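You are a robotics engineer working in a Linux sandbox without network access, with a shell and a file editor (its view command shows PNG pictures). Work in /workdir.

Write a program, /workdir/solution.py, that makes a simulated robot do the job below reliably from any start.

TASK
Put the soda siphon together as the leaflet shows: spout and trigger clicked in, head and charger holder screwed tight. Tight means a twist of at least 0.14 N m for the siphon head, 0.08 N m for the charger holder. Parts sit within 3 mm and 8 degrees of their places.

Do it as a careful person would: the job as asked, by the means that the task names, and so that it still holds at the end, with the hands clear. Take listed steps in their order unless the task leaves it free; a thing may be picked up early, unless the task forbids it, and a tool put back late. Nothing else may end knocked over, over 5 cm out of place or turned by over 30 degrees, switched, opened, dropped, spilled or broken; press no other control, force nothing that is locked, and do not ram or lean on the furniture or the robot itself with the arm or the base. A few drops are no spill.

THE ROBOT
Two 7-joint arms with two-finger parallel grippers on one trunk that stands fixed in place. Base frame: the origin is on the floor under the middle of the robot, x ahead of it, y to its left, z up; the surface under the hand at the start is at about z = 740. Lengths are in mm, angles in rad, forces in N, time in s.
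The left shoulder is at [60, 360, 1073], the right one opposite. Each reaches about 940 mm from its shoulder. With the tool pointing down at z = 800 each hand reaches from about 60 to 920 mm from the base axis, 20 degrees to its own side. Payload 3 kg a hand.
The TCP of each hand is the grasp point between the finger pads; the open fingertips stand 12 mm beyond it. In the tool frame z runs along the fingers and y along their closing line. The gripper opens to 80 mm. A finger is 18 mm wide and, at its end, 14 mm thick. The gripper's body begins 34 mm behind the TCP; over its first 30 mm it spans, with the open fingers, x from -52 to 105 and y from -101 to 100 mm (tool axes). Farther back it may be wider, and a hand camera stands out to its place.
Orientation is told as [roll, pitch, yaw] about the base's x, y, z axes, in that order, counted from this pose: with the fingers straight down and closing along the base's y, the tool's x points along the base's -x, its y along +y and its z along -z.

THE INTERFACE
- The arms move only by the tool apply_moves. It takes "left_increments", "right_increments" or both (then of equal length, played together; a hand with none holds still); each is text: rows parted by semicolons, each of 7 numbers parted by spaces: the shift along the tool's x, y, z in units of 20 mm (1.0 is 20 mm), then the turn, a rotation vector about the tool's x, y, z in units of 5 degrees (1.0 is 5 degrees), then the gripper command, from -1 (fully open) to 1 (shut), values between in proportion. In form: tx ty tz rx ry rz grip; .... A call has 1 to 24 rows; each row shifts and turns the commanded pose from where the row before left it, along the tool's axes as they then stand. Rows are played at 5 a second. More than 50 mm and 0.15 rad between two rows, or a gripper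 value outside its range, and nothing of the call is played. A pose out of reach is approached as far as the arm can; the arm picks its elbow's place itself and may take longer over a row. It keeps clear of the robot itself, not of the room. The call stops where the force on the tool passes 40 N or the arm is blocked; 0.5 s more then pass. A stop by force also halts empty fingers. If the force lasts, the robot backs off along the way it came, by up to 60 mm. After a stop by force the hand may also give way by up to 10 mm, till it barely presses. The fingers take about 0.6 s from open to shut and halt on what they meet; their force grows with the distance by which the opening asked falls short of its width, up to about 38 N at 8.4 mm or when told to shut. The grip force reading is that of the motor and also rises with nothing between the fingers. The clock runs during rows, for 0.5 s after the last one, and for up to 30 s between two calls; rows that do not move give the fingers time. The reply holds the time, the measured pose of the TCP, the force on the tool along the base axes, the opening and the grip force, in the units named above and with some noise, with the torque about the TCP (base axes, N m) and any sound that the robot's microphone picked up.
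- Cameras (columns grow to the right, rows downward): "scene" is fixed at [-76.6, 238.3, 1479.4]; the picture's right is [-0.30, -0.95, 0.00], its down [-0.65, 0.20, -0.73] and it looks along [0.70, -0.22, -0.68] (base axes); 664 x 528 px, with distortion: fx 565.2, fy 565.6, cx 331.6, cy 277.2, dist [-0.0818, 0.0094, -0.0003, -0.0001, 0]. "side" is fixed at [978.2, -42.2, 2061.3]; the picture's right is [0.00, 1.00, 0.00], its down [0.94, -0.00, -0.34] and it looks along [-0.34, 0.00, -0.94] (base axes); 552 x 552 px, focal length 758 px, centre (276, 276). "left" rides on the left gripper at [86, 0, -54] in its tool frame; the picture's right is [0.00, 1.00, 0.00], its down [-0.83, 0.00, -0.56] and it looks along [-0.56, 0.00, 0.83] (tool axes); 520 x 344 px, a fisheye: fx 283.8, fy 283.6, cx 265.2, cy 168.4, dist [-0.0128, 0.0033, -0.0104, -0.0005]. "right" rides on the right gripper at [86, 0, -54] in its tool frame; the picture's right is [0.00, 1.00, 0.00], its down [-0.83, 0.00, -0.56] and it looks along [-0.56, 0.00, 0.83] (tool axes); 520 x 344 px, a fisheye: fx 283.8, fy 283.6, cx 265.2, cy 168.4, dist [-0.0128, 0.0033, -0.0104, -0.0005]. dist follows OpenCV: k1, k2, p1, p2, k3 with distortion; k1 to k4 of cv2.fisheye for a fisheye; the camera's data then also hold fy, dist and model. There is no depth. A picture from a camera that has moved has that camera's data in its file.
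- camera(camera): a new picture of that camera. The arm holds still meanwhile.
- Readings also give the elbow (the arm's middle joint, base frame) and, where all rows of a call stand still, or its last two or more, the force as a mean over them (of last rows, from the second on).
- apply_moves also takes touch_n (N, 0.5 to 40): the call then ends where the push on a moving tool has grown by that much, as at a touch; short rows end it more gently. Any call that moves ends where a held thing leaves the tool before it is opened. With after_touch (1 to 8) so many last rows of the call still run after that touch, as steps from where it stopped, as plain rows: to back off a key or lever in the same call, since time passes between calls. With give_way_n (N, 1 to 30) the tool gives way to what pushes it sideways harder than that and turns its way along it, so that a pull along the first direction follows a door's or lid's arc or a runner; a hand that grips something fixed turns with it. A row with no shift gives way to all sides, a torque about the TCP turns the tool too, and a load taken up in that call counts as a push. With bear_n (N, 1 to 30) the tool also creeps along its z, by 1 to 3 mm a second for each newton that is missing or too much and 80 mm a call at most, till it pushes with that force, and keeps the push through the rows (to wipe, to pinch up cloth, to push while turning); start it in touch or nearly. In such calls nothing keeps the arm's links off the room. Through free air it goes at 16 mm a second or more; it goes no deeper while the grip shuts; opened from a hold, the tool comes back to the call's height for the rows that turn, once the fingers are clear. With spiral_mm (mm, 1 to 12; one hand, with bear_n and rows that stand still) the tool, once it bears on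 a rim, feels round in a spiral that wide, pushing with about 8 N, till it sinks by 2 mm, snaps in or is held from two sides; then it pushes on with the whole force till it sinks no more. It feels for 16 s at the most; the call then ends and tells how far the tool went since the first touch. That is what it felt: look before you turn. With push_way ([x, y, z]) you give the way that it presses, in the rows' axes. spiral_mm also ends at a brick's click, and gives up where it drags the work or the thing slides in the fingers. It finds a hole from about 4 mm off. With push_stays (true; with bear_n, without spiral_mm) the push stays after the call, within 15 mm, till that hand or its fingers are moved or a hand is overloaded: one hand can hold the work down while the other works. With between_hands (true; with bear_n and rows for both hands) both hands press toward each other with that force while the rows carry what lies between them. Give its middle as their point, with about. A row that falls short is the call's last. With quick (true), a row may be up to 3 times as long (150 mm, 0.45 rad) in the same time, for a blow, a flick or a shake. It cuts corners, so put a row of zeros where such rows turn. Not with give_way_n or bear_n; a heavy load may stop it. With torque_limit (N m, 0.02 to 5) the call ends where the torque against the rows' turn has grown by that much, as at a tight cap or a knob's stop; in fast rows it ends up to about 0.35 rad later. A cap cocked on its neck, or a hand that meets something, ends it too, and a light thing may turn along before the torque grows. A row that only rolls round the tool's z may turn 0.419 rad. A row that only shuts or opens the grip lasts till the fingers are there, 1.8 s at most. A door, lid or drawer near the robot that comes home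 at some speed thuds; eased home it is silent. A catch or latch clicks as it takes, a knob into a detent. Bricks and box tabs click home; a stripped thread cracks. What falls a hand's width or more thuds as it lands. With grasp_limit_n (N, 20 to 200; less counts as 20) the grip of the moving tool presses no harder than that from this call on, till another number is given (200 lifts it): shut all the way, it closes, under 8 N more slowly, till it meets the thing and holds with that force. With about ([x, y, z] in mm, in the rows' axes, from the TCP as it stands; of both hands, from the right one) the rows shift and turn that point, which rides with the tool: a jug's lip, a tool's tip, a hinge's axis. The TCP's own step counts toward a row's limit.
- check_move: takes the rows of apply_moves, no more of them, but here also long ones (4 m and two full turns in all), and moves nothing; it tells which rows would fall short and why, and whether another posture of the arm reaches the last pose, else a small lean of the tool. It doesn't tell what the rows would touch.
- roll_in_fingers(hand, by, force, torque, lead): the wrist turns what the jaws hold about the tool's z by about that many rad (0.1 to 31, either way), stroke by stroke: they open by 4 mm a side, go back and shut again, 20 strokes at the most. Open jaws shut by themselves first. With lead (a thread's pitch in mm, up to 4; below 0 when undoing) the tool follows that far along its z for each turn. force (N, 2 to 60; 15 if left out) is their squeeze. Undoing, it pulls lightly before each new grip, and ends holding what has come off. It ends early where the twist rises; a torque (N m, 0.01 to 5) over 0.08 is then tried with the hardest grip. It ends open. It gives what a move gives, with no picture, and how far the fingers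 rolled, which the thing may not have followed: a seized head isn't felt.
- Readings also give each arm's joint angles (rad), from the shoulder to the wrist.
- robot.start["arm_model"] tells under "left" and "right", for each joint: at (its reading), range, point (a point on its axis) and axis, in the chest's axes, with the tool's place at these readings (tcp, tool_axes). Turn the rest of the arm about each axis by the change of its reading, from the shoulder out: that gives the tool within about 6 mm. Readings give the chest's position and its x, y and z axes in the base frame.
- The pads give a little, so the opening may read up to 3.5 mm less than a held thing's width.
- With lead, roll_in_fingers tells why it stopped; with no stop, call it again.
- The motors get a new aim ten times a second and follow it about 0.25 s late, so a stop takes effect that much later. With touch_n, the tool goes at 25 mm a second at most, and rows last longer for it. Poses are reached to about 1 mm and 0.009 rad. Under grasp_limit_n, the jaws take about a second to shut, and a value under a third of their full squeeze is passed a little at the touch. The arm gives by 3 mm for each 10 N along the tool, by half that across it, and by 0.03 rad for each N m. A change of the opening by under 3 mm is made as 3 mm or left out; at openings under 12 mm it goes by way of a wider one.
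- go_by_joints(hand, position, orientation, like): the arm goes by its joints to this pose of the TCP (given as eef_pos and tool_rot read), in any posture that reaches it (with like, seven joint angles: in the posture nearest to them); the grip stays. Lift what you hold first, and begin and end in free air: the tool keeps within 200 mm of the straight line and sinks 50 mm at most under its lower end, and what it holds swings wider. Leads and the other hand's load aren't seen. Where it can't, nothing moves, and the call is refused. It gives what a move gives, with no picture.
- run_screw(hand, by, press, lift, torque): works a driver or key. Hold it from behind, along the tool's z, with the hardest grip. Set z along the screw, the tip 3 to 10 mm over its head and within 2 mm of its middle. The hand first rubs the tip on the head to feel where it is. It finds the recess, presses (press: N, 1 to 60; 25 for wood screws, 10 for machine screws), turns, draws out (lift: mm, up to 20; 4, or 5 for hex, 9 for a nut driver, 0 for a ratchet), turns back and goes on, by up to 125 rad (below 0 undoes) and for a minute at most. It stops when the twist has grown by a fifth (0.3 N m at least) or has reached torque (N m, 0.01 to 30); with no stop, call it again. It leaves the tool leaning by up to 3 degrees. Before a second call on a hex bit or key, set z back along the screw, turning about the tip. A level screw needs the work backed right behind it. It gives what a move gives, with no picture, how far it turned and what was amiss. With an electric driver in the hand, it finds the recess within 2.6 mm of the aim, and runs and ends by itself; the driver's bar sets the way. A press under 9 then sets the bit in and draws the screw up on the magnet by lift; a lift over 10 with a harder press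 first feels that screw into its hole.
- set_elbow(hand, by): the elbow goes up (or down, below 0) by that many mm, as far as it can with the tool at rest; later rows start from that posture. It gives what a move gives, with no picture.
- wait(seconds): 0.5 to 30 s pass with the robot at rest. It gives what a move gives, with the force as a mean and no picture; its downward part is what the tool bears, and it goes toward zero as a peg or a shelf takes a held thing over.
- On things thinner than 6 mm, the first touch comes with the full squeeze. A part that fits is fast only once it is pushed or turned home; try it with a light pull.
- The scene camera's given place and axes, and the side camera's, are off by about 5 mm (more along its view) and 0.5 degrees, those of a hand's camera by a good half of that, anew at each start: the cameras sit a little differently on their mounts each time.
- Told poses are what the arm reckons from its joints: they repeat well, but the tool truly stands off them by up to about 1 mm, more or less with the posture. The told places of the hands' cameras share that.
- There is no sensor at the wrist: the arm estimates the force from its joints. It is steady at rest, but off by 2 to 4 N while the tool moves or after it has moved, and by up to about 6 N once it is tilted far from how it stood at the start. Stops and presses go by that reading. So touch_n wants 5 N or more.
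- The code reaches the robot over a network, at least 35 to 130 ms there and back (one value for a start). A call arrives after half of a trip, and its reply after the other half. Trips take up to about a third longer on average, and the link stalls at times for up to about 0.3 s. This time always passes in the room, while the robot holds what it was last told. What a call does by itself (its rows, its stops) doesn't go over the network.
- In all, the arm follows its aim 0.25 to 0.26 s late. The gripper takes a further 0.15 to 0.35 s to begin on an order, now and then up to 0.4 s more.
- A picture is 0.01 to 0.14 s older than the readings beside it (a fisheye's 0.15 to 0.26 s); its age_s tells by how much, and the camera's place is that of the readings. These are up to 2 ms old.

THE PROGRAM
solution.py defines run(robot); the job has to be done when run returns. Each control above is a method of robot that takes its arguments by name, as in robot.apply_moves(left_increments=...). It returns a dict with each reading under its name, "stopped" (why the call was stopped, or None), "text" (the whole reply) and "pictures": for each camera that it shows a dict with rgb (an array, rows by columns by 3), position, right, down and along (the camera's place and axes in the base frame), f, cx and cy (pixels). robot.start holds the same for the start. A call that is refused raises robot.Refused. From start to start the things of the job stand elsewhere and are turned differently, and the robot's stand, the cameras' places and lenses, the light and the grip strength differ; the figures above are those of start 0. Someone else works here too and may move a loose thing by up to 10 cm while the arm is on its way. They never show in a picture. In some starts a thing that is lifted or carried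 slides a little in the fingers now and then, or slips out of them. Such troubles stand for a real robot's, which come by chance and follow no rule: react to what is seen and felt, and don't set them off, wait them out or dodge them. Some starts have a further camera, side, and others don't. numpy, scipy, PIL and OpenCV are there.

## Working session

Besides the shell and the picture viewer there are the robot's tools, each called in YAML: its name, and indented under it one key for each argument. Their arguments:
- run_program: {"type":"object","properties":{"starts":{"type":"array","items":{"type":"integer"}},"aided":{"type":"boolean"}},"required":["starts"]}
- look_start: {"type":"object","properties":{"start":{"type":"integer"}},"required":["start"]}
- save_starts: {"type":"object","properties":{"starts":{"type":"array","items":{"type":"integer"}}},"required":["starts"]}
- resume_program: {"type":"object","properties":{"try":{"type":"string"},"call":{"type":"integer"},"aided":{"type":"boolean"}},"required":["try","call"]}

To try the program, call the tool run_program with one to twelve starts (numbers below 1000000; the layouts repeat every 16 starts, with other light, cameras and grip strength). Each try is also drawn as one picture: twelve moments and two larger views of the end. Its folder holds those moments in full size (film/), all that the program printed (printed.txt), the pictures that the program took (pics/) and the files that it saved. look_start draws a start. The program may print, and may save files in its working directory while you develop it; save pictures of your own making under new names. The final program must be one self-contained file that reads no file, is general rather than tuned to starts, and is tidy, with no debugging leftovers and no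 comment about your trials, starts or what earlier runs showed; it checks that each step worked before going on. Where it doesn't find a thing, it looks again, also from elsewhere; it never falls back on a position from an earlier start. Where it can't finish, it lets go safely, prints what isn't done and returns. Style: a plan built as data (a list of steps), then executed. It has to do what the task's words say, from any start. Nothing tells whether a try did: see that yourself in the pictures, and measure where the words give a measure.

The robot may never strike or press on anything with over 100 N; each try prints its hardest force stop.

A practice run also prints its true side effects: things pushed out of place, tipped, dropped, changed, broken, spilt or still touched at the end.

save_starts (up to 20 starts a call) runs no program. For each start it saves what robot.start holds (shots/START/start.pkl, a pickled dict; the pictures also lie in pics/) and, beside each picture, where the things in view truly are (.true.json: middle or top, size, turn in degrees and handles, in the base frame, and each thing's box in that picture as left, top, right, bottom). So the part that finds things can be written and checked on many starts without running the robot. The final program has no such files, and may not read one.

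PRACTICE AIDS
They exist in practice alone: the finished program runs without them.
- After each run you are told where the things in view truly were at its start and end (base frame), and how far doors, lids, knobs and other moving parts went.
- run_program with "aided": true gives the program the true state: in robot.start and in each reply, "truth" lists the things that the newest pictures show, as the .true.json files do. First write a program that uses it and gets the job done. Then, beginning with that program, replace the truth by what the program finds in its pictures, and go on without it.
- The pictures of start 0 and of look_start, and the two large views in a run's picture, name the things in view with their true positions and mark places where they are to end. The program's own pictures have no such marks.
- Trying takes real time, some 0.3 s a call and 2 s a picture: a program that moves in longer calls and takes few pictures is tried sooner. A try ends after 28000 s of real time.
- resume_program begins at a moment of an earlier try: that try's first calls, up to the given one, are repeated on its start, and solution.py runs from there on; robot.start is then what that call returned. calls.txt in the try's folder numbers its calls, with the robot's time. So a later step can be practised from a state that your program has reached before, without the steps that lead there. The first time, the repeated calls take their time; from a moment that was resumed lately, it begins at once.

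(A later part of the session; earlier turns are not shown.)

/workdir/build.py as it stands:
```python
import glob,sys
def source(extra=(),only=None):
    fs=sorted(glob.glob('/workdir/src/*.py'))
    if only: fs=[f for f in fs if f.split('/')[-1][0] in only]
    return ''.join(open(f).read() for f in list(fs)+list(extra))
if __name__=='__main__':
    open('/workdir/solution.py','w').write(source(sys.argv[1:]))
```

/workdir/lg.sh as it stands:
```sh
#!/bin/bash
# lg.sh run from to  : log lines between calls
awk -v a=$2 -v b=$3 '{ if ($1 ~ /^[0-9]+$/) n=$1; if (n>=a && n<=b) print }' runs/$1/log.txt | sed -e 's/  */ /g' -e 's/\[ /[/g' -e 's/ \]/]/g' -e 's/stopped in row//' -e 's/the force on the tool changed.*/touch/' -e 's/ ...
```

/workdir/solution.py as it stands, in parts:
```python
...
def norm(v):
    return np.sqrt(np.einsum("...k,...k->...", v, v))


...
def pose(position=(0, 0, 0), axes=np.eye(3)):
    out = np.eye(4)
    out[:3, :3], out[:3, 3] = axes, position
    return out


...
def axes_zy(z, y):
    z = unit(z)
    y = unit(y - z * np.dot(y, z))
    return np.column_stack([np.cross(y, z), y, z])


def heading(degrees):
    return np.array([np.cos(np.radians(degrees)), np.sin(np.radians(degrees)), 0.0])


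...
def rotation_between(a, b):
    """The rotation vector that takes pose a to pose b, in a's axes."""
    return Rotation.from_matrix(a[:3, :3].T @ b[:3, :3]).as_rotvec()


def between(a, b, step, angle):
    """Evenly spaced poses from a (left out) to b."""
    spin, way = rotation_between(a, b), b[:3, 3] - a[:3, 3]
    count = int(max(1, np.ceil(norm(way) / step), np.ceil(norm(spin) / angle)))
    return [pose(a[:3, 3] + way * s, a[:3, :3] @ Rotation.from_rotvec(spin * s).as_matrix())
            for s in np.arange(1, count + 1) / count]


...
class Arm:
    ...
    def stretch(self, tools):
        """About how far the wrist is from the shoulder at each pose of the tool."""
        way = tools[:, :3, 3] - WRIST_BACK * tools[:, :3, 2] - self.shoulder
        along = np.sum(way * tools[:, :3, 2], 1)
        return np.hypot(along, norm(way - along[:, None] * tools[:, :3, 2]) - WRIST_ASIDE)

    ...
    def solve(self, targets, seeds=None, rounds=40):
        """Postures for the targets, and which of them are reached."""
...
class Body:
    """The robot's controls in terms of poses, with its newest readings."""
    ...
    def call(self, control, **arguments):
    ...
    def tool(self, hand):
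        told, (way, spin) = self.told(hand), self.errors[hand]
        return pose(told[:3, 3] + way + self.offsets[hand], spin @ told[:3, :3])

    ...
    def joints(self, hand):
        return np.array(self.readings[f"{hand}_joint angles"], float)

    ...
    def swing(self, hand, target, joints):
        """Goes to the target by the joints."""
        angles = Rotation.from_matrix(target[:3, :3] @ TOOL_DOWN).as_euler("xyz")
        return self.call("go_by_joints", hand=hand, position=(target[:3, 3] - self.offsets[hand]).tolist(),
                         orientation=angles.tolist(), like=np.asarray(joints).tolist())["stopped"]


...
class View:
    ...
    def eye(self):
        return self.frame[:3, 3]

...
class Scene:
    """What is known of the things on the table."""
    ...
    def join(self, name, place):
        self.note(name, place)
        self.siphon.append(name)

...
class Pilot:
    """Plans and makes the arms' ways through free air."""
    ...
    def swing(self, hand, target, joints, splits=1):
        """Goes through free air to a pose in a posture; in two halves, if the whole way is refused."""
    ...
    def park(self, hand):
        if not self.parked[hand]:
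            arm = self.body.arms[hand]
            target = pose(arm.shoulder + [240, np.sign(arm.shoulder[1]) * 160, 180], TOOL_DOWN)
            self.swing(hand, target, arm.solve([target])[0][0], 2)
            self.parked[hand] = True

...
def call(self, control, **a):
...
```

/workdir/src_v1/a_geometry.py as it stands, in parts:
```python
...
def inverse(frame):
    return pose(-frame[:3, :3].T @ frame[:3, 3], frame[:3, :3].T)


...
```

```bash
cd /workdir; for s in 17 19 22; do echo "--- $s"; grep "====\|!!\|= plan_\|heard\|= spot" runs/019_start$s/log.txt | grep -v "= spot False" | awk '/have the spout|put the seal/{p=1} p' | sed -e 's/  */ /g' | cut -c1-150 | head -n $([ $s = 19 ] && echo 12 || echo 42); done
```

```text
--- 17
==== put the seal into the neck (after call 104)
 = plan_pick seal left tilt 0 merit 0.0 -3.4 w29.8 final True firm True cpu3
==== put the dip tube through the seal (after call 139)
 = plan_pick tube left tilt 0 merit -0.5 -3.5 w17.8 final True firm True cpu5
==== have the spout within easy reach (after call 188)
!! take the spout slipped out of the left hand
 = spot [ 557.4 -160.8 747.9] z[0.9, -0.43, 0.0] yaw-115.6 cpu18
 = plan_drop [433.5 27.4 754.7] z[0.17, -0.29, -0.94] yaw-60.0 merit -8.4 cpu3
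==== have the trigger within easy reach (after call 240)
 = plan_drop [411.8 54. 757.3] z[0.02, 0.01, -1.0] yaw-97.6 merit -8.0 cpu3
==== have the charger within easy reach (after call 256)
==== have the holder within easy reach (after call 256)
==== set the head on the neck (after call 256)
 = plan_pick head left tilt 0 merit 0.0 -0.1 w49.8 final True firm True cpu1
==== screw the head tight (after call 291)
!! watch the right hand finds no place to watch from
==== click the spout in (after call 407)
 = spot [433.9 26.6 747.7] z[0.88, 0.48, 0.0] yaw-61.5 cpu30
 = plan_pick spout right tilt 5 merit -0.9 -8.4 w7.6 final False firm True cpu1
!! take the right hand met something on its way to a grip
 = plan_pick spout left tilt 5 merit -0.9 -9.2 w7.6 final False firm True cpu1
!! take the left hand met something on its way to a grip
 = plan_pick spout right tilt 5 merit -4.9 -12.4 w7.6 final False firm True cpu1
!! take the right hand met something on its way to a grip
 = plan_pick spout left tilt 5 merit -4.9 -13.2 w7.6 final False firm True cpu2
!! take the left hand met something on its way to a grip
 = plan_pick spout right tilt 5 merit -8.9 -16.4 w7.6 final False firm True cpu2
!! take the right hand met something on its way to a grip
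 = plan_pick spout left tilt 5 merit -8.9 -17.2 w7.6 final False firm True cpu2
!! take the left hand met something on its way to a grip
 = plan_pick spout right tilt 5 merit -12.9 -20.4 w7.6 final False firm True cpu2
!! take the right hand met something on its way to a grip
 = plan_pick spout left tilt 5 merit -12.9 -21.2 w7.6 final False firm True cpu2
!! take the left hand met something on its way to a grip
 = plan_pick spout left tilt 5 merit -0.2 -22.2 w28.4 final False firm True cpu1
!! take the left hand met something on its way to a grip
 = plan_pick spout right tilt 5 merit -0.2 -22.2 w28.4 final False firm True cpu1
!! confirm the spout is not where it was
 = spot [441.3 30.9 747.3] z[0.82, 0.57, 0.0] yaw-55.4 cpu30
 = plan_pick spout right tilt 10 merit -0.6 -22.6 w28.4 final False firm True cpu1
!! take the right hand met something on its way to a grip
 = plan_pick spout left tilt 10 merit -1.3 -23.3 w28.4 final False firm True cpu1
--- 19
==== put the seal into the neck (after call 102)
 = plan_pick seal right tilt 30 merit -3.0 -25.0 w29.8 final False firm True cpu1
!! take the right hand missed the seal
 = plan_pick seal right tilt 45 merit -6.5 -28.5 w29.8 final False firm True cpu1
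!! confirm the seal is not where it was
 = spot [875. -7.8 738.9] z[0.0, 0.0, 1.0] yaw0.0 cpu1
!! plan_pick no hand can get at the seal
 = spot [874.9 -7.9 738.9] z[0.0, 0.0, 1.0] yaw0.0 cpu1
!! plan_pick no hand can get at the seal
==== take the hands clear (after call 752)
--- 22
==== put the seal into the neck (after call 99)
 = plan_pick seal right tilt 0 merit 0.0 -3.4 w29.8 final True firm True cpu2
==== put the dip tube through the seal (after call 136)
 = plan_pick tube right tilt 0 merit -0.5 -3.5 w17.8 final True firm True cpu5
==== have the spout within easy reach (after call 173)
!! take the right hand missed the spout
!! confirm the spout is not where it was
 = spot [ 889.9 -111.2 747.8] z[-0.28, -0.96, 0.0] yaw163.6 cpu15
==== have the trigger within easy reach (after call 213)
 = plan_drop [643. -73. 756.5] z[-0.02, 0.02, -1.0] yaw-56.9 merit -9.7 cpu2
 | heard: thud
!! set_down the trigger slipped out of the left hand
 = spot [ 686.5 -130.8 747.3] z[0.01, -1.0, 0.07] yaw102.0 cpu5
==== have the charger within easy reach (after call 247)
==== have the holder within easy reach (after call 247)
==== set the head on the neck (after call 247)
 = plan_pick head left tilt 0 merit 0.0 0.0 w49.8 final True firm True cpu1
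==== screw the head tight (after call 281)
==== click the spout in (after call 385)
!! plan_pick no hand can get at the spout
 = spot [ 890.3 -111. 747.5] z[-0.33, -0.94, 0.0] yaw160.6 cpu16
!! plan_pick no hand can get at the spout
 = spot [1154.8 39.2 758.1] z[0.16, -0.32, -0.93] yaw-153.1 cpu16
!! plan_pick no hand can get at the spout
 = spot [1233.3 61.4 747.6] z[-0.82, 0.58, 0.0] yaw54.9 cpu19
!! plan_pick no hand can get at the spout
 = spot [1238.6 97.9 747.5] z[-0.98, -0.21, 0.0] yaw102.0 cpu19
!! plan_pick no hand can get at the spout
 = spot [1232.4 58.1 747.7] z[-0.89, 0.45, 0.0] yaw63.2 cpu21
!! plan_pick no hand can get at the spout
 = spot [1241. 98. 747.6] z[-0.99, -0.13, 0.0] yaw97.4 cpu21
!! plan_pick no hand can get at the spout
 = spot [1228. 65.3 747.6] z[-0.69, 0.73, 0.0] yaw43.2 cpu23
!! plan_pick no hand can get at the spout
 = spot [1144.3 39.2 747.4] z[-0.85, 0.53, 0.0] yaw58.1 cpu22
!! plan_pick no hand can get at the spout
 = spot [1144.6 39.4 747.4] z[-0.87, 0.49, 0.0] yaw60.8 cpu20
!! plan_pick no hand can get at the spout
 = spot [1225.3 69.7 747.5] z[-0.66, 0.75, 0.0] yaw41.6 cpu19
!! plan_pick no hand can get at the spout
 = spot [1237.5 93.9 758.1] z[0.02, 0.36, -0.93] yaw-3.1 cpu21
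!! plan_pick no hand can get at the spout
```

```bash
cd /workdir && echo 19; ./lg.sh 019_start19 104 122 170; echo 22; ./lg.sh 019_start22 173 196 170
```

```text
19
104 t173 ap6 l [666.4 18.2 1111.9] [0.5 -43.7 -135.6] F [1.3, 0.9, 0.1] Mz 0.1 op 80.0 q7 -2.0 
105 t177 go1 l [299.4 519.5 1253.3] [-0.1 0. 0.1] F [0.9, -1.1, 0.0] Mz 0.16 op 80.0 q7 -0.57 
106 t178 ap6 r [502.6 -147.6 1085.7] [0. 0.5 -44.7] F [-1.0, -0.5, 0.5] Mz 0.02 op 44.0 q7 1.22 
107 t182 go1 r [833.4 -85.6 1088.4] [-0.2 -30.1 60.] F [-3.7, -1.6, -1.0] Mz -0.16 op 44.0 q7 -0.97 
108 t186 ap12 r [832.3 -85.8 810.9] [0. -30. 60.] F [-1.1, 2.0, -0.3] Mz -0.13 op 44.0 q7 -1.21 
>>> confirm seal right
110 look r view 27
 = confirm [850. -56.3 739.3] z[0.0, 0.0, 1.0] yaw0.0 cpu0
111 t190 ap5 touch=10 r [843.9 -64.9 771.4] [0. -29.9 60.] F [-1.2, -0.2, 1.1] Mz -0.11 op 44.0 q7 -1.15 
 T seal [876.0, -8.0, 744.0] -62.0 0 [740.0, 749.0]
112 t190 ap1 r [844.9 -64.7 771.4] [0. -30. 60.] F [-1.2, -0.8, 0.1] Mz -0.13 op 44.0 q7 -1.15 
113 t192 ap6 touch=7 r [849.2 -57. 756.7] [0. -29.9 60.] F [0.1, -0.2, 0.2] Mz -0.03 op 44.0 q7 -1.12 
114 t195 ap1 grasp=20 r [849.3 -57. 756.8] [0. -30. 60.] F [0.3, -0.4, 0.3] Mz -0.02 op 0.0 q7 -1.12 
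115 t196 ap1 r [849.2 -57. 756.8] [0. -30. 60.] F [0.1, -0.3, 0.3] Mz -0.03 op 48.8 q7 -1.12 
116 t198 ap4 r [835.7 -81.5 804.] [0. -30. 59.9] F [-0.6, 1.0, -2.9] Mz 0.01 op 48.8 q7 -1.19 
!! take the right hand missed the seal
> recover
>> withdraw
117 t201 ap12 r [836.1 -81.8 1088.5] [0. -29.9 60.] F [-2.1, 2.5, -0.2] Mz -0.14 op 48.8 q7 -0.95 
> insert seal
>> plan_pick
 = plan_pick seal right tilt 45 merit -6.5 -28.5 w29.8 final False firm True cpu1
>> take seal
118 t207 go1 r [825.5 -98.8 1088.4] [-0.1 45. -120.] F [0.1, -0.6, -2.1] Mz 0.0 op 48.8 q7 1.82 
119 t210 ap12 r [824.9 -100.7 801.4] [0. 45.1 -119.8] F [-1.8, 0.3, 0.5] Mz -0.05 op 43.0 q7 1.38 
>>> confirm seal right
121 look r view 28
!! confirm the seal is not where it was
> recover
>> withdraw
122 t214 ap12 r [823.6 -100.5 1088.] [-0.1 44.9 -119.9] F [-0.2, 0.3, -1.1] Mz -0.12 op 43.0 q7 1.83 
22
173 look l view 40
 track bottle 0.65 mid [374.7 57.2 830.4] [374.7 57.2 740.4] z[0.0, 0.0, 1.0] yaw0.0 moved [0.2 0.6 0.] [0. 0. 0.]
 track tube 0.66 mid [375. 57.8 845.6] [376.6 57.2 754.7] z[-0.02, 0.01, 1.0] yaw90.2 moved [1.9 0. -0.2] [-1. 0.4 0.]
 = misfit tube -0.2 mm high, 1.9 mm aside and 1 degrees askew
==== have the spout within easy reach (after call 173)
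> take spout
174 t289 ap3 l [434.8 283.5 1029.] [-0.4 -43.6 -104.7] F [-0.1, -3.9, 1.9] Mz -0.14 op 79.8 q7 -2.27 
175 t290 ap3 l [434.8 282.7 1113.4] [-0.4 -43.4 -104.6] F [-0.3, -3.5, 0.5] Mz -0.27 op 79.8 q7 -2.14 
176 t293 go1 l [299.3 518.6 1253.1] [0.1 0. -0.1] F [-0.1, -2.6, -1.2] Mz -0.03 op 79.8 q7 -0.57 
177 t294 ap6 r [368.3 55.8 1088.1] [0.3 0.3 15.1] F [-1.6, 1.6, 0.1] Mz 0.0 op 40.6 q7 0.65 
178 t297 go1 r [766.5 -107.1 1087.] [-0.5 0.5 -55.6] F [-1.2, -1.3, 1.7] Mz -0.03 op 40.6 q7 1.31 
179 t300 ap11 r [791.4 -98.1 821.] [-0.1 0.5 -55.5] F [0.0, 2.1, -0.3] Mz 0.04 op 40.6 q7 1.3 
>> confirm spout right
181 look r view 41
 = confirm [791.4 -95.8 748.6] z[-0.34, -0.94, 0.0] yaw160.1 cpu0
182 t304 ap5 touch=10 r [791. -97.6 774.7] [-0.1 0.9 -55.2] F [-1.4, 0.3, 2.8] Mz -0.13 op 40.6 q7 1.29 
 T spout [908.0, -117.0, 746.0] -18.0 90 [737.0, 755.0]
183 t305 ap1 r [791. -97.6 774.7] [-0.2 0.9 -55.2] F [-1.3, 0.3, 2.7] Mz -0.11 op 40.6 q7 1.29 
184 t305 ap1 r [790.3 -98.5 774.7] [-0.2 0.9 -55.1] F [-1.0, 0.5, 3.0] Mz -0.08 op 40.6 q7 1.29 
185 t307 ap7 touch=7 r [790.1 -98.7 756.3] [-0.2 0.4 -54.7] F [-0.5, 1.5, 2.3] Mz -0.08 op 40.6 q7 1.28 
186 t309 ap1 grasp=200 r [790.6 -98. 755.9] [-0.2 0.4 -54.7] F [0.4, 1.7, 3.5] Mz -0.09 op 0.0 q7 1.29 
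187 t310 ap1 r [790.6 -98. 756.] [-0.2 0.4 -54.7] F [0.4, 1.6, 3.5] Mz -0.09 op 46.9 q7 1.29 
188 t311 ap4 r [790.2 -98.3 811.4] [-0.2 0.4 -54.7] F [0.4, -0.5, 0.0] Mz -0.09 op 46.9 q7 1.28 
!! take the right hand missed the spout
> recover
>> withdraw
189 t314 ap12 r [768. -107. 1087.7] [-0.2 0.4 -54.7] F [-0.1, 0.4, -0.3] Mz -0.11 op 46.9 q7 1.29 
> take spout
190 t323 go1 r [767.6 -100.7 1088.6] [0.7 3.8 128.] F [1.1, 0.6, 1.3] Mz -0.09 op 46.9 q7 -1.85 
191 t326 ap11 r [788.3 -93.8 821.3] [0.7 3.8 128.5] F [-0.4, 0.2, 1.9] Mz -0.04 op 40.9 q7 -1.82 
>> confirm spout right
193 look r view 42
!! confirm the spout is not where it was
> recover
>> withdraw
194 t330 ap10 r [766.8 -100.6 1088.4] [0.7 3.8 128.4] F [0.2, -0.2, 1.0] Mz 0.05 op 40.9 q7 -1.85 
195 t331 ap1 r [767.4 -100.6 1088.6] [0.7 4.1 128.4] F [0.4, 2.1, -0.4] Mz 0.05 op 80.1 q7 -1.84 
196 t337 go1 r [780. -48.8 1088.2] [-0.3 14.1 -101.3] F [0.7, -0.8, 0.9] Mz -0.02 op 80.1 q7 2.02 
```

```bash
cd /workdir && echo 17; ./lg.sh 019_start17 192 202 170 | grep -v "look"; grep " T \(spout\|trigger\)" runs/019_start17/log.txt | head -n 24 | cut -c1-80; echo 23;  grep -n "====" runs/019_start23/log.txt | tail -n 2
```

```text
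17
192 t306 go1 l [564.1 -155.2 1088.1] [0. -4.9 -114.] F [-1.0, -1.9, -1.1] Mz -0.2 op 41.8 q7 -1.23 
193 t308 ap11 l [563.8 -156.1 821.1] [0.1 -4.9 -114.1] F [0.1, 0.4, 0.7] Mz -0.31 op 41.8 q7 -1.26 
>> confirm spout left
 = confirm [559.4 -160. 747.7] z[0.91, -0.41, 0.0] yaw-114.4 cpu0
196 t312 ap5 touch=10 l [561.3 -159.8 773.1] [-0.2 -4.6 -114.1] F [-0.8, -0.5, 0.2] Mz -0.2 op 41.8 q7 -1.27 
197 t313 ap1 l [561.2 -159.8 773.] [-0.3 -4.6 -114.1] F [-0.9, -0.2, 0.1] Mz -0.19 op 41.8 q7 -1.27 
198 t314 ap1 l [562.6 -160.2 771.7] [-0.3 -4.6 -114.1] F [-0.8, 0.0, -0.5] Mz -0.18 op 41.8 q7 -1.27 
199 t314 ap1 l [561.5 -159.7 772.8] [-0.3 -4.6 -114.1] F [-0.3, 0.2, -0.6] Mz -0.3 op 41.8 q7 -1.27 
200 t316 ap7 touch=7 l [562.1 -161.6 754.] [0. -4.9 -114.1] F [-0.3, -1.1, -0.6] Mz -0.16 op 41.8 q7 -1.27 
201 t318 ap1 grasp=200 l [562.2 -161.6 754.2] [0. -4.9 -114.1] F [-0.3, -1.2, -0.5] Mz -0.16 op 29.3 q7 -1.27 
 T spout [569.0, -143.0, 746.0] 69.0 90 [737.0, 755.0]
202 t319 ap5 l [561.1 -161.3 792.5] [0.2 -5. -114.6] F [-0.3, 0.2, 0.1] Mz -0.34 op 0.0 q7 -1.27 STOP  5 (left hand): the held thing left the tool; the commanded pose is 
 T spout [566.0, -144.0, 746.0] 67.0 90 [737.0, 755.0]
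     T spout [568.0, -143.0, 746.0] 67.0 90 [737.0, 755.0]
     T trigger [636.0, -176.0, 747.0] -139.0 85 [737.0, 757.0]
     T spout [569.0, -143.0, 746.0] 69.0 90 [737.0, 755.0]
     T spout [566.0, -144.0, 746.0] 67.0 90 [737.0, 755.0]
     T spout [567.0, -144.0, 746.0] 89.0 88 [737.0, 755.0]
     T spout [566.0, -144.0, 791.0] 88.0 88 [782.0, 800.0]
     T spout [565.0, -144.0, 1080.0] 92.0 88 [1071.0, 1089.0]
     T spout [424.0, 44.0, 1078.0] 128.0 89 [1067.0, 1089.0]
     T spout [424.0, 42.0, 775.0] 129.0 89 [764.0, 785.0]
     T spout [425.0, 43.0, 746.0] 137.0 89 [737.0, 755.0]
     T spout [424.0, 43.0, 746.0] 137.0 89 [737.0, 755.0]
     T spout [424.0, 43.0, 746.0] 121.0 90 [737.0, 755.0]
     T trigger [639.0, -170.0, 749.0] -86.0 90 [741.0, 757.0]
     T trigger [639.0, -170.0, 793.0] -17.0 91 [785.0, 802.0]
     T trigger [638.0, -171.0, 1082.0] -2.0 91 [1073.0, 1090.0]
     T trigger [420.0, 38.0, 1081.0] 139.0 91 [1073.0, 1090.0]
     T trigger [421.0, 39.0, 778.0] 158.0 91 [769.0, 786.0]
     T spout [424.0, 43.0, 746.0] 159.0 87 [737.0, 756.0]
     T trigger [421.0, 39.0, 758.0] 173.0 91 [749.0, 766.0]
     T trigger [421.0, 40.0, 758.0] 175.0 91 [749.0, 766.0]
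     T spout [425.0, 44.0, 746.0] 121.0 90 [737.0, 755.0]
     T trigger [418.0, 40.0, 760.0] -172.0 121 [735.0, 784.0]
     T spout [425.0, 44.0, 746.0] 122.0 90 [737.0, 755.0]
     T trigger [418.0, 40.0, 759.0] -172.0 120 [735.0, 784.0]
23
1210:==== set the holder over the charger (after call 683)
1572:==== take the hands clear (after call 878)
```

```bash
cd /workdir && ./lg.sh 019_start23 683 716 170 | grep -v "look\|withdraw"; grep "= plan_pick hold" runs/019_start23/log.txt | cut -c1-100 | head -n 12; grep "grasp=" runs/019_start23/log.txt | tail -n 12 | sed -e 's/  */ /g' | cut -c1-150
```

```text
 track head 0.58 mid [578.1 -196.2 933.7] [579.1 -197.9 905.7] z[0.0, 0.0, 1.0] yaw-151.1 moved [0.2 0.1 0.] [0. 0. -0.2]
 track charger 0.66 mid [579.6 -198.2 984.3] [579.8 -198. 952.] z[-0.01, -0.01, 1.0] yaw-152.7 moved [0.7 -0.1 0.3] [-0.2 0.5 -0.]
 = misfit charger 0.3 mm high, 0.7 mm aside and 1 degrees askew
==== set the holder over the charger (after call 683)
> insert holder
>> plan_pick
 = plan_pick holder left tilt 45 merit -4.5 -4.9 w29.6 final True firm True cpu1
>> take holder
684 t1190 ap3 r [684.3 -381.9 1087.5] [0.2 -30.3 119.8] F [0.8, 1.4, 2.0] Mz 0.04 op 79.9 q7 -2.29 
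685 t1191 ap3 r [684.7 -381.9 1100.3] [0.2 -30.2 119.8] F [0.8, 2.0, 0.7] Mz 0.1 op 79.9 q7 -2.28 
686 t1194 go1 r [300.5 -520. 1253.4] [0.2 -0.1 0.1] F [1.0, 1.8, -0.2] Mz -0.04 op 79.9 q7 -0.57 
687 t1195 ap3 l [570.4 -192. 1098.9] [0.6 1.2 -152.8] F [-0.2, 0.2, -2.0] Mz -0.06 op 42.5 q7 -1.82 
688 t1197 go1 l [307.5 -123.7 1100.9] [0. 44.9 -147.9] F [0.2, -0.4, -1.8] Mz -0.11 op 42.5 q7 -1.01 
689 t1199 ap12 l [308.3 -123.8 973.7] [-0.1 45. -147.8] F [-0.1, -1.2, 0.1] Mz 0.16 op 42.5 q7 -0.82 
 | left hand out of reach, approached as far as the arm can: row 6 (row 6: the arm would meet the other arm; short by 22.0 mm and 0.0 rad)
>>> confirm holder left
 = confirm [399.1 -67.5 754.9] z[-0.85, -0.53, 0.0] yaw0.0 cpu0
692 t1202 ap21 touch=10 l [308. -123.8 972.9] [0. 44.9 -147.8] F [0.3, -0.4, 0.1] Mz 0.12 op 42.5 q7 -0.82 
 | left hand out of reach, approached as far as the arm can: row 1 (row 1: the arm would meet the other arm; short by 9.0 mm and 0.0 rad)
693 t1202 ap9 l [308. -123.8 972.9] [0. 44.9 -147.8] F [0.2, -0.6, 0.0] Mz 0.14 op 42.5 q7 -0.82 
 | left hand out of reach, approached as far as the arm can: row 1 (row 1: the arm would meet the other arm; short by 23.0 mm and 0.0 rad)
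694 t1203 ap9 l [308. -123.8 972.9] [0. 44.9 -147.8] F [0.3, -0.6, 0.1] Mz 0.13 op 42.5 q7 -0.82 
 | left hand out of reach, approached as far as the arm can: row 1 (row 1: the arm would meet the other arm; short by 23.0 mm and 0.0 rad)
695 t1204 ap9 l [308. -123.8 972.9] [0. 44.9 -147.8] F [0.4, -0.8, 0.1] Mz 0.14 op 42.5 q7 -0.82 
 | left hand out of reach, approached as far as the arm can: row 1 (row 1: the arm would meet the other arm; short by 23.0 mm and 0.0 rad)
696 t1209 ap24 touch=7 l [308. -123.9 972.] [0. 44.9 -147.8] F [-0.3, -0.1, 0.3] Mz 0.04 op 42.5 q7 -0.82 
697 t1215 ap24 touch=7 l [308. -123.9 972.] [0. 44.9 -147.8] F [-0.4, 0.0, 0.3] Mz 0.04 op 42.5 q7 -0.82 
698 t1220 ap24 touch=7 l [308. -123.9 972.] [0. 44.9 -147.8] F [-0.5, 0.4, 0.2] Mz 0.03 op 42.5 q7 -0.82 
699 t1221 ap2 touch=7 l [308. -123.9 972.] [0. 44.9 -147.8] F [-0.4, -0.1, 0.1] Mz 0.06 op 42.5 q7 -0.82 
700 t1222 ap1 grasp=200 l [308. -123.9 972.] [0. 44.9 -147.8] F [-0.6, 0.1, 0.4] Mz 0.04 op 0.0 q7 -0.82 
701 t1224 ap1 l [308. -123.9 972.] [0. 44.9 -147.8] F [-0.6, 0.1, 0.5] Mz 0.05 op 49.0 q7 -0.82 
702 t1225 ap4 l [308. -123.9 972.] [0. 44.9 -147.8] F [-0.6, 0.1, 0.5] Mz 0.05 op 49.0 q7 -0.82 
 | left hand out of reach, approached as far as the arm can: row 1 (row 1: the arm would meet the other arm; short by 14.0 mm and 0.0 rad)
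!! take the left hand missed the holder
> recover
703 t1226 ap6 l [308. -123.8 1100.3] [-0.1 44.8 -147.9] F [1.5, 1.5, -1.8] Mz -0.16 op 49.0 q7 -1.01 
> insert holder
>> plan_pick
 = plan_pick holder left tilt 45 merit -4.5 -4.9 w29.6 final True firm True cpu1
>> take holder
704 t1228 go1 l [308. -123.7 1100.2] [0. 44.9 -147.8] F [1.3, 1.5, -1.6] Mz -0.19 op 49.0 q7 -1.0 
705 t1230 ap12 l [308.6 -123.4 972.5] [0. 45. -147.8] F [0.5, 1.0, -2.4] Mz -0.08 op 42.8 q7 -0.81 
 | left hand out of reach, approached as far as the arm can: row 6 (row 6: the arm would meet the other arm; short by 20.0 mm and 0.0 rad)
>>> confirm holder left
 = confirm [399.1 -67.5 754.9] z[-0.85, -0.53, 0.0] yaw0.0 cpu0
708 t1232 ap21 touch=10 l [308.6 -123.5 972.4] [0. 44.9 -147.8] F [0.4, 0.9, -2.2] Mz -0.08 op 42.8 q7 -0.81 
 | left hand out of reach, approached as far as the arm can: row 1 (row 1: the arm would meet the other arm; short by 10.0 mm and 0.0 rad)
709 t1233 ap9 l [308.6 -123.5 972.4] [0. 44.9 -147.8] F [0.3, 1.0, -2.0] Mz -0.07 op 42.8 q7 -0.81 
 | left hand out of reach, approached as far as the arm can: row 1 (row 1: the arm would meet the other arm; short by 23.0 mm and 0.0 rad)
710 t1234 ap9 l [308.6 -123.5 972.4] [0. 44.9 -147.8] F [0.1, 0.8, -2.2] Mz -0.08 op 42.8 q7 -0.81 
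 | left hand out of reach, approached as far as the arm can: row 1 (row 1: the arm would meet the other arm; short by 23.0 mm and 0.0 rad)
711 t1235 ap9 l [308.6 -123.5 972.4] [0. 44.9 -147.8] F [0.2, 0.9, -2.2] Mz -0.08 op 42.8 q7 -0.81 
 | left hand out of reach, approached as far as the arm can: row 1 (row 1: the arm would meet the other arm; short by 23.0 mm and 0.0 rad)
712 t1240 ap24 touch=7 l [308.5 -123.7 971.3] [0. 44.9 -147.8] F [0.4, 1.0, -2.1] Mz -0.06 op 42.8 q7 -0.81 
713 t1245 ap24 touch=7 l [308.5 -123.7 971.3] [0. 44.9 -147.8] F [0.3, 1.0, -1.9] Mz -0.06 op 42.8 q7 -0.81 
714 t1251 ap24 touch=7 l [308.5 -123.7 971.3] [0. 44.9 -147.8] F [0.4, 1.0, -1.8] Mz -0.04 op 42.8 q7 -0.81 
715 t1252 ap2 touch=7 l [308.5 -123.7 971.3] [0. 44.9 -147.8] F [0.3, 0.7, -2.0] Mz -0.04 op 42.8 q7 -0.81 
716 t1254 ap1 grasp=200 l [308.5 -123.7 971.3] [0. 44.9 -147.8] F [0.2, 0.9, -1.8] Mz -0.05 op 0.0 q7 -0.81 
   = plan_pick holder left tilt 45 merit -4.5 -4.9 w29.6 final True firm True cpu1
   = plan_pick holder left tilt 45 merit -4.5 -4.9 w29.6 final True firm True cpu1
   = plan_pick holder left tilt 45 merit -4.5 -4.9 w29.6 final True firm True cpu1
   = plan_pick holder left tilt 45 merit -4.5 -4.9 w29.6 final True firm True cpu1
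   = plan_pick holder left tilt 45 merit -4.5 -4.9 w29.6 final True firm True cpu1
   = plan_pick holder left tilt 45 merit -4.5 -4.9 w29.6 final True firm True cpu1
   = plan_pick holder left tilt 45 merit -4.5 -4.9 w29.6 final True firm True cpu1
   = plan_pick holder left tilt 45 merit -4.5 -4.9 w29.6 final True firm True cpu1
   = plan_pick holder left tilt 45 merit -4.5 -4.9 w29.6 final True firm True cpu1
   = plan_pick holder left tilt 45 merit -4.5 -4.9 w29.6 final True firm True cpu1
   = plan_pick holder left tilt 45 merit -4.5 -4.9 w29.6 final True firm True cpu1
   = plan_pick holder left tilt 45 merit -4.5 -4.9 w29.6 final True firm True cpu1
700 t1222 ap1 grasp=200 l [ 308. -123.9 972. ] [ 0. 44.9 -147.8] F [-0.6, 0.1, 0.4] Mz 0.04 op 0.0 q7 -0.82 
716 t1254 ap1 grasp=200 l [ 308.5 -123.7 971.3] [ 0. 44.9 -147.8] F [0.2, 0.9, -1.8] Mz -0.05 op 0.0 q7 -0.81 
732 t1285 ap1 grasp=200 l [ 308.3 -123.8 971.8] [ 0. 44.9 -147.8] F [1.0, -0.8, -0.5] Mz -0.01 op 0.0 q7 -0.82 
748 t1315 ap1 grasp=200 l [ 308.3 -123.2 972.3] [ 0. 44.9 -147.8] F [-0.2, -0.4, -2.1] Mz -0.03 op 0.0 q7 -0.82 
764 t1346 ap1 grasp=200 l [ 308.4 -124.2 972. ] [ 0. 44.9 -147.8] F [1.2, 0.3, 0.0] Mz 0.04 op 0.0 q7 -0.82 
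780 t1377 ap1 grasp=200 l [ 308.4 -124. 972.9] [ 0. 44.9 -147.8] F [1.0, 0.3, -1.9] Mz -0.04 op 0.0 q7 -0.82 
796 t1408 ap1 grasp=200 l [ 307.8 -123.1 972.7] [ 0. 44.9 -147.8] F [0.7, 1.4, -0.8] Mz -0.12 op 0.0 q7 -0.82 
812 t1439 ap1 grasp=200 l [ 308.9 -123.2 971.4] [ 0. 44.9 -147.8] F [0.5, 0.6, -1.2] Mz -0.04 op 0.0 q7 -0.82 
828 t1470 ap1 grasp=200 l [ 308.1 -123.9 971.9] [ 0. 44.9 -147.8] F [0.4, 0.2, -1.0] Mz 0.08 op 0.0 q7 -0.82 
844 t1501 ap1 grasp=200 l [ 307.4 -123.6 972.7] [ 0. 44.9 -147.8] F [0.9, 1.2, -1.3] Mz -0.13 op 0.0 q7 -0.82 
860 t1532 ap1 grasp=200 l [ 308.2 -123.9 973. ] [ 0. 44.9 -147.8] F [0.0, -0.8, -1.7] Mz -0.03 op 0.0 q7 -0.82 
876 t1563 ap1 grasp=200 l [ 309. -123.3 971.7] [ 0. 44.9 -147.8] F [0.4, 1.0, -2.3] Mz -0.16 op 0.0 q7 -0.82 
```

```bash
cd /workdir && cat > x1.py <<'EOF'


def run(robot):
    b = Body(robot); p = Pilot(b, Scene()); h = "right"; arm = b.arms[h]
    p.park("left")
    way = heading(22); ax = axes_zy(way * np.sin(np.radians(68)) - Z * np.cos(np.radians(68)), np.cross(Z, way))
    def at(d): return pose(arm.shoulder + way * d + 40 * Z, ax)
    T = at(900); q, ok = arm.solve([T]); print(ok, q.round(2), arm.stretch(T[None]))
    p.body.swing(h, T, q[0])
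    for d in (920, 930, 935, 938, 940, 942, 944, 946, 950):
        T = at(d); here = b.tool(h)
        rows = [inverse(a) @ c for a, c in zip([here] + between(here, T, 3, 0.1), between(here, T, 3, 0.1))]
        text = "; ".join(" ".join(f"{v:.4f}" for v in np.r_[s[:3, 3] / 20, np.degrees(rotation_between(np.eye(4), s)) / 5, -1]) for s in rows)
        r = b.call("apply_moves", right_increments=text)
        print(d, "stretch %.1f" % arm.stretch(T[None])[0], "miss", (b.tool(h) - T)[:3, 3].round(1), "ang %.2f" % np.degrees(norm(rotation_between(T, b.tool(h)))), "q", b.joints(h)[3:6], arm.solve([T])[1], [l[40:170] for l in r["text"].splitlines() if "reach" in l])
EOF
python3 - <<'EOF'
import build
open('solution.py','w').write(build.source(['x1.py']))
EOF
```

```text
(no output)
```

run_program:
  starts: [19]
  aided: true

```text
start 19: the program ran to its end; ended at 17 s after 12 calls; force stops 0; side effects: none; picture: runs/020_start19/film.png
truly, at the start (base frame, mm): siphon bottle middle [502.0, -147.0, 830.0], turned -169.0 degrees; white filler sleeve middle [628.0, -214.0, 771.0], turned -174.0 degrees; orange seal middle [851.0, -56.0, 744.0], turned -63.0 degrees; dip tube middle [608.0, -86.0, 839.0], turned 176.0 degrees; soda charger middle [693.0, -185.0, 772.0], turned -114.0 degrees; siphon head middle [364.0, -129.0, 768.0], turned 18.0 degrees; steel spout middle [589.0, 10.0, 752.0], turned 172.0 degrees; red trigger middle [628.0, -160.0, 747.0], turned -95.0 degrees; charger holder middle [281.0, -49.0, 755.0], turned 65.0 degrees; leaflet middle [697.0, -348.0, 873.0], turned 180.0 degrees; drying block middle [666.0, -45.0, 760.0], turned 176.0 degrees; leaflet middle [500.0, -591.0, 873.0], turned 0.0 degrees
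truly, at the end (base frame, mm): siphon bottle middle [502.0, -147.0, 830.0], turned -169.0 degrees; white filler sleeve middle [628.0, -214.0, 771.0], turned -174.0 degrees; orange seal middle [851.0, -56.0, 744.0], turned -63.0 degrees; dip tube middle [608.0, -86.0, 839.0], turned 176.0 degrees; soda charger middle [693.0, -185.0, 772.0], turned -114.0 degrees; siphon head middle [364.0, -129.0, 768.0], turned 18.0 degrees; steel spout middle [589.0, 10.0, 752.0], turned 172.0 degrees; red trigger middle [628.0, -160.0, 747.0], turned -95.0 degrees; charger holder middle [281.0, -49.0, 755.0], turned 65.0 degrees; silver alfajor middle [1100.0, -40.0, 749.0], turned 180.0 degrees; label middle [1150.0, -171.0, 815.0], turned -180.0 degrees; gold alfajor middle [1190.0, -20.0, 749.0], turned 180.0 degrees
[ True] [[ 0.38  0.88 -0.    1.17  0.   -0.09 -0.  ]] [676.06414063]
920 stretch 696.0 miss [-0.3 -0.3  0.3] ang 0.23 q [ 0.984 -0.014 -0.014] [ True] []
930 stretch 706.0 miss [ 0.  -0.2  0. ] ang 0.23 q [ 0.857 -0.014  0.042] [ True] []
935 stretch 711.0 miss [-0.9  0.1 -0.3] ang 0.50 q [ 0.787 -0.016  0.084] [ True] []
938 stretch 714.0 miss [0.5 0.1 0.2] ang 0.21 q [ 0.705 -0.012  0.11 ] [ True] []
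940 stretch 716.0 miss [-0.3  0.3  0.9] ang 0.14 q [ 0.66  -0.012  0.14 ] [ True] []
942 stretch 718.0 miss [ 0.4 -0.8 -0.6] ang 0.24 q [ 0.592 -0.012  0.169] [ True] []
944 stretch 720.0 miss [-1.1 -0.3  0.3] ang 0.31 q [ 0.538 -0.012  0.183] [False] []
946 stretch 722.0 miss [-2.9 -1.   0.1] ang 0.32 q [ 0.538 -0.012  0.183] [False] []
950 stretch 726.0 miss [-6.6 -2.5  0.1] ang 0.32 q [ 0.538 -0.012  0.183] [False] ['ar as the arm can: row 1 (row 1: the arm is stretched; short by 4.0 mm and 0.0 rad)']
```

```bash
cd /workdir && for s in 16 18 28; do echo "--- $s"; grep -B11 -A1 "!!.*missed the spout\|!!.*met something" runs/019_start$s/log.txt | sed -e 's/  */ /g' -e 's/\[ /[/g' -e 's/ \]/]/g' -e 's/stopped in row//' -e 's/the force on the tool changed.*/touch/' | grep -v "look" | cut -c1-165; done
```

```text
--- 16
>>> confirm spout left
 = confirm [532.5 2.5 747.1] z[-0.96, -0.27, 0.0] yaw106.0 cpu0
344 t549 ap5 touch=10 l [542.2 2.7 773.7] [-4.9 -0.3 -164.] F [-0.1, 0.1, 0.0] Mz -0.01 op 20.8 q7 -2.15 
345 t550 ap1 l [543.1 2.9 772.3] [-4.9 -0.3 -164.] F [0.2, -0.1, -0.4] Mz -0.02 op 20.8 q7 -2.15 
346 t552 ap6 touch=7 l [541.9 4.9 755.9] [-4.8 0.2 -164.3] F [0.3, 0.3, 0.1] Mz 0.01 op 20.8 q7 -2.16 
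347 t553 ap1 grasp=200 l [541.9 5. 755.8] [-4.8 0.2 -164.3] F [0.3, 0.3, 0.1] Mz 0.02 op 13.0 q7 -2.16 
 T spout [537.0, -16.0, 746.0] -74.0 90 [737.0, 755.0]
348 t554 ap1 l [541.8 5. 755.8] [-4.8 0.2 -164.3] F [0.2, 0.3, 0.2] Mz 0.02 op 27.0 q7 -2.16 
 T spout [537.0, -16.0, 746.0] -73.0 90 [737.0, 755.0]
349 t556 ap4 l [543.3 0.8 810.5] [-4.8 0.2 -164.3] F [0.0, -0.4, -0.6] Mz -0.14 op 27.0 q7 -2.16 
!! take the left hand missed the spout
> recover
--- 18
>>> confirm spout right
 = confirm [872.8 -45.9 758.] z[0.26, 0.25, -0.93] yaw-46.3 cpu0
417 t721 ap5 touch=10 r [859.2 -46.6 785.3] [-24.1 27.8 122.6] F [-2.0, 1.6, 2.5] Mz -0.08 op 20.0 q7 -1.33 
418 t723 ap6 touch=7 r [869.1 -49.5 771.3] [-24. 27.8 121.6] F [-1.4, 0.4, 3.9] Mz 0.07 op 20.0 q7 -1.37 
 T spout [858.0, -62.0, 753.0] 137.0 173 [735.0, 771.0]
419 t724 ap1 grasp=200 r [869.2 -49.5 775.1] [-23.8 28. 121.7] F [-3.6, -2.5, 7.3] Mz 0.11 op 10.8 q7 -1.38 
 T spout [861.0, -58.0, 755.0] 131.0 166 [734.0, 776.0]
420 t726 ap1 r [869.4 -49.2 774.8] [-23.8 28. 121.7] F [-1.6, -0.8, 1.2] Mz 0.13 op 26.4 q7 -1.38 
 T spout [862.0, -58.0, 753.0] 132.0 173 [735.0, 772.0]
421 t727 ap4 r [837.7 -41. 815.2] [-23.8 28.1 121.7] F [-1.4, 0.4, 1.8] Mz 0.01 op 26.4 q7 -1.25 
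!! take the right hand missed the spout
> recover
--- 28
388 t673 ap6 r [630.3 -235.4 1111.9] [0. -43.5 90.] F [1.6, 0.3, -2.0] Mz 0.23 op 20.9 q7 -1.9 
389 t675 go1 r [596.7 165.5 1092.2] [-12. -4.4 102.4] F [-0.6, 0.3, -1.6] Mz -0.02 op 20.9 q7 -0.96 
390 t678 ap11 r [597.8 164.3 823.] [-12.4 -4.4 102.5] F [0.0, 0.3, -1.8] Mz 0.06 op 20.9 q7 -0.92 
>>> confirm spout right
 = confirm [607.9 183.5 752.7] z[-0.21, 0.97, 0.1] yaw34.7 cpu0
393 t682 ap5 touch=10 r [604.5 170.3 776.4] [-13.6 -6. 102.1] F [-0.9, 0.3, -1.1] Mz 0.06 op 20.9 q7 -0.91 
394 t683 ap7 touch=7 r [604.9 170.6 774.9] [-13.6 -6. 102.] F [-1.3, 0.4, -1.0] Mz 0.1 op 20.9 q7 -0.91 STOP  2 (right hand): touch
 T trigger [568.0, 175.0, 747.0] -92.0 86 [737.0, 757.0]
395 t684 ap3 r [596.2 165. 813.4] [-13.6 -6.1 102.] F [0.0, 0.6, -1.6] Mz 0.03 op 20.9 q7 -0.91 
 T trigger [568.0, 175.0, 747.0] -92.0 85 [737.0, 757.0]
!! take the right hand met something on its way to a grip
> recover
--
>>> confirm spout right
 T trigger [526.0, 135.0, 747.0] -88.0 85 [737.0, 757.0]
 = confirm [608. 183.7 752.6] z[-0.23, 0.96, 0.13] yaw41.8 cpu0
401 t696 ap5 touch=10 r [605.6 169.3 775.4] [-13.1 -7.2 103.4] F [-0.7, 0.4, -0.8] Mz 0.09 op 20.9 q7 -0.97 
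402 t698 ap7 touch=7 r [608.2 173.7 758.8] [-13.6 -7.5 103.9] F [0.2, 0.7, 1.1] Mz 0.09 op 20.9 q7 -0.98 
403 t699 ap1 grasp=200 r [608. 173.9 758.8] [-13.5 -7.6 103.9] F [0.6, 0.3, 1.5] Mz 0.16 op 13.2 q7 -0.98 
 T spout [589.0, 181.0, 749.0] -143.0 85 [736.0, 763.0]
404 t700 ap1 r [609.8 173.4 759.7] [-13.5 -7.5 103.9] F [1.8, 0.1, 3.4] Mz 0.08 op 26.9 q7 -0.98 
 T spout [589.0, 181.0, 749.0] -144.0 85 [736.0, 763.0]
405 t701 ap4 r [598. 163.7 810.7] [-13.5 -7.6 103.9] F [-1.2, 1.0, -2.1] Mz -0.06 op 27.1 q7 -0.97 
!! take the right hand missed the spout
> recover
```

```bash
cd /workdir && for s in 16 17 18 22 23 28 29; do echo "--- $s $(grep '= stroke' runs/019_start$s/log.txt | awk '{printf "%s%s ", $5, ($3=="True"?"*":"")}')"; done; grep "torqu=" runs/019_start22/log.txt | sed -e 's/  */ /g' -e 's/the torque grew.*/TORQUE/' -e 's/stopped in row//' | cut -c1-150; ls runs/019_start22; grep -h "the torque grew" runs/019_start22/log.txt | head -2 | cut -c140-400
```

```text
--- 16 192 376 560 743 925 1075* 278 562 842 1095* 
--- 17 180 364 548 724 913 1090 1100* 1112* 
--- 18 139 328 512 696 879 1059 1097* 282 564 846 1079* 
--- 22 130 310 490 669 848 1028 1199 1213* 
--- 23 182 364 547 728 910 1087 1096* 
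--- 28 240 428 611 794 975 1097* 277 540 803 1082 1096* 
--- 29 181 364 546 726 909 1085 1098* 285 547 828 1090* 
295 t517 ap6 bear_=15 torqu=0.25 l [373.8 56.8 940.8] [ 0. -0.1 139.8] F [-2.8, 0.5, 14.2] Mz 0.08 op 49.7 q7 -3.06 
305 t532 ap8 bear_=15 torqu=0.25 l [372.7 56.4 939.8] [ -0.1 -0.1 154.8] F [-3.3, 1.3, 14.3] Mz -0.05 op 49.7 q7 -2.82 
306 t533 ap1 bear_=15 torqu=0.25 l [372.9 56.4 939.7] [ 0. 0.2 139.9] F [-1.7, 0.0, 15.2] Mz 0.04 op 49.7 q7 -3.09 
316 t548 ap8 bear_=15 torqu=0.25 l [373.6 56.1 938.3] [ -0.2 0. 155.1] F [-4.1, -0.1, 15.6] Mz 0.12 op 49.7 q7 -2.84 
317 t548 ap1 bear_=15 torqu=0.25 l [373.8 56. 938.2] [ -0.1 0. 140.7] F [-3.8, 0.2, 15.6] Mz -0.07 op 49.7 q7 -3.09 
327 t563 ap8 bear_=15 torqu=0.25 l [373.5 54.9 938.1] [ 0.1 0.1 155.7] F [1.0, 0.8, 14.2] Mz -0.02 op 49.7 q7 -2.84 
328 t564 ap1 bear_=15 torqu=0.25 l [373.4 54.8 938. ] [ 0.1 0.1 141.5] F [-2.3, 0.7, 12.9] Mz 0.13 op 49.7 q7 -3.08 
338 t578 ap8 bear_=15 torqu=0.25 l [374.1 54.4 937.3] [ 0. 0.3 156.3] F [-3.1, 2.2, 14.9] Mz 0.04 op 49.7 q7 -2.84 
339 t579 ap1 bear_=15 torqu=0.25 l [374.5 54.2 937.3] [ 0. 0.1 142.2] F [-1.5, 0.6, 15.0] Mz 0.13 op 49.7 q7 -3.09 
350 t594 ap8 bear_=15 torqu=0.25 l [375.5 54. 935.3] [ -0.1 0.1 157.2] F [-5.7, 0.9, 13.9] Mz -0.09 op 49.7 q7 -2.84 
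351 t596 ap4 bear_=26 torqu=0.25 l [376.2 53.4 935.4] [ -0.2 0.3 143. ] F [-2.0, 3.6, 26.3] Mz 0.06 op 49.7 q7 -3.08 
362 t612 ap23 bear_=26 torqu=0.25 l [376.6 53. 935.1] [ 0.2 -0.1 -69.1] F [-2.5, -1.1, -0.1] Mz 0.01 op 49.7 q7 -0.58 STOP  9 (left hand): TORQUE
363 t616 ap10 bear_=26 torqu=0.25 l [381.3 52.2 934.9] [ 0.4 -0.4 -88.8] F [1.4, 3.2, 24.9] Mz 0.17 op 49.7 q7 -0.91 
364 t622 ap23 bear_=26 torqu=0.25 l [379.5 51.3 934.3] [ 0.4 0.6 -178.3] F [-0.6, -2.9, 27.2] Mz 0.24 op 49.7 q7 -2.43 
365 t626 ap10 bear_=26 torqu=0.25 l [380.8 50.6 933.8] [ 0. 1. 151.3] F [0.7, -2.6, 0.6] Mz 0.0 op 49.7 q7 -2.95 STOP  9 (left hand): TORQUE
375 t639 ap23 bear_=26 torqu=0.25 l [383.5 49. 935.5] [ 0. 0. -34.3] F [1.2, -2.6, -0.4] Mz 0.05 op 49.7 q7 -0.12 STOP  3 (left hand): TORQUE
376 t640 ap10 bear_=26 torqu=0.25 l [386.9 47.1 935.5] [ 0. -0.4 -41.1] F [1.1, -1.6, 1.6] Mz -0.05 op 49.7 q7 -0.21 STOP  5 (left hand): TORQUE
calls.txt
data.pkl
film
film.png
log.txt
pics
printed.txt
solution.py
state136.pkl
state173.pkl
state213.pkl
state247.pkl
state281.pkl
state385.pkl
state599.pkl
state65.pkl
state99.pkl
ow 9 (left hand): the torque grew by the amount asked; the commanded pose is now the measured one
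9 (left hand): the torque grew by the amount asked; the commanded pose is now the measured one
```

```bash
cd /workdir && cat > tw.py <<'EOF'
import sys,re
for run in sys.argv[1:]:
    T={}; out=[]; cur=None; hist=[]
    def rel(n): return T[n]-T['bottle' if n=='head' else 'head']
    for l in open(f'runs/{run}/log.txt'):
        m=re.match(r'\s+T (\w+) \[.*?\] (\S+) (\S+)',l)
        if m: T[m[1]]=float(m[2])
        elif l.startswith('===='):
            if cur: out.append(f'{cur} '+' '.join(f'{(x-r0+180)%360-180:+.0f}' for x in hist[-4:]+[rel(cur)]))
            m=re.match(r'==== screw the (\w+)',l); cur=m and m[1]; hist=[]
            if cur: r0=rel(cur)
        elif cur and 'bear_=26' in l: pend=1
        elif cur and re.match(r'\d+ t',l) and globals().get('pend'): hist.append(rel(cur)); pend=0
    print(run,' | '.join(out))
EOF
python3 tw.py 018_start20 018_start24 019_start{16,17,18,22,23,28,29}
```

```text
018_start20 head +1 +1 | holder +20 -13 -13
018_start24 head +8 +5 +5 | holder +0 +0
019_start16 head +8 +8 | holder +1 +1
019_start17 head +99 +0 +0 +0 +0
019_start18 head -66 +27 +0 +1 | holder +0 +0
019_start22 head +58 +1 +1 +1
019_start23 head +0 +0 +0
019_start28 head -1 -1 | holder -1 -1 -1
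019_start29 head +62 -5 +1 +1 +1 | holder -1 -1
```

```bash
cd /workdir && f() { awk '/==== set the head/{p=1} /==== click the spout/{p=0} p' runs/$1/log.txt | grep "T head\|T bottle\|====\|bear_=26\|grasp=\|let_go" | sed -e 's/  */ /g' -e 's/the torque grew.*/TORQUE/' -e 's/stopped in row//' | cut -c1-140; }; f 019_start16 > /tmp/a.txt; grep -B5 -A5 "==== screw" /tmp/a.txt; echo ...; tail -n 13 /tmp/a.txt
```

```text
 T bottle [428.0, -110.0, 830.0] -120.0 0 [740.0, 921.0]
 T head [428.0, -112.0, 939.0] -135.0 0 [911.0, 968.0]
>> let_go left
 T bottle [428.0, -110.0, 830.0] -120.0 0 [740.0, 920.0]
 T head [430.0, -111.0, 939.0] -135.0 0 [911.0, 967.0]
==== screw the head tight (after call 250)
263 t428 ap1 grasp=200 l [ 428.6 -110.2 941.7] [ 0. 0.2 -44.6] F [-0.7, -1.3, 0.9] Mz 0.01 op 49.6 q7 0.13 
 T bottle [429.0, -110.0, 830.0] -120.0 0 [740.0, 920.0]
 T head [427.0, -110.0, 938.0] 60.0 0 [910.0, 966.0]
 T head [428.0, -109.0, 938.0] 34.0 0 [910.0, 966.0]
 T head [428.0, -108.0, 938.0] 34.0 0 [910.0, 966.0]
...
 T head [431.0, -109.0, 935.0] -158.0 0 [907.0, 963.0]
311 t494 ap1 grasp=200 l [ 429.3 -107. 937.5] [ 0.2 0.3 -68.1] F [-0.3, -0.4, 0.9] Mz 0.03 op 49.6 q7 -0.12 
 T head [429.0, -106.0, 934.0] 38.0 0 [906.0, 962.0]
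 T head [429.0, -106.0, 934.0] 20.0 0 [906.0, 962.0]
 T head [429.0, -105.0, 934.0] 20.0 0 [906.0, 962.0]
323 t511 ap1 grasp=200 l [ 429.6 -105.9 935.8] [ -0.2 0.3 -70.6] F [0.4, -1.2, -0.6] Mz -0.01 op 49.6 q7 -0.15 
 T head [432.0, -106.0, 933.0] -75.0 0 [905.0, 961.0]
325 t517 ap21 bear_=26 torqu=0.25 l [ 430.7 -107.8 934.9] [ 0. 0.2 146. ] F [-0.4, 0.5, 0.8] Mz 0.06 op 49.6 q7 -2.46 STOP  14 (left hand): 
 T head [432.0, -109.0, 933.0] -123.0 0 [905.0, 961.0]
326 t518 ap10 bear_=26 torqu=0.25 l [ 432.8 -109.2 935.1] [ -0.1 0.6 139.5] F [0.3, -1.2, 0.3] Mz 0.08 op 49.6 q7 -2.56 STOP  4 (left hand):
 T bottle [432.0, -109.0, 830.0] -123.0 0 [740.0, 920.0]
 T head [434.0, -110.0, 933.0] -130.0 0 [905.0, 961.0]
 T bottle [433.0, -109.0, 830.0] -123.0 0 [740.0, 920.0]
```

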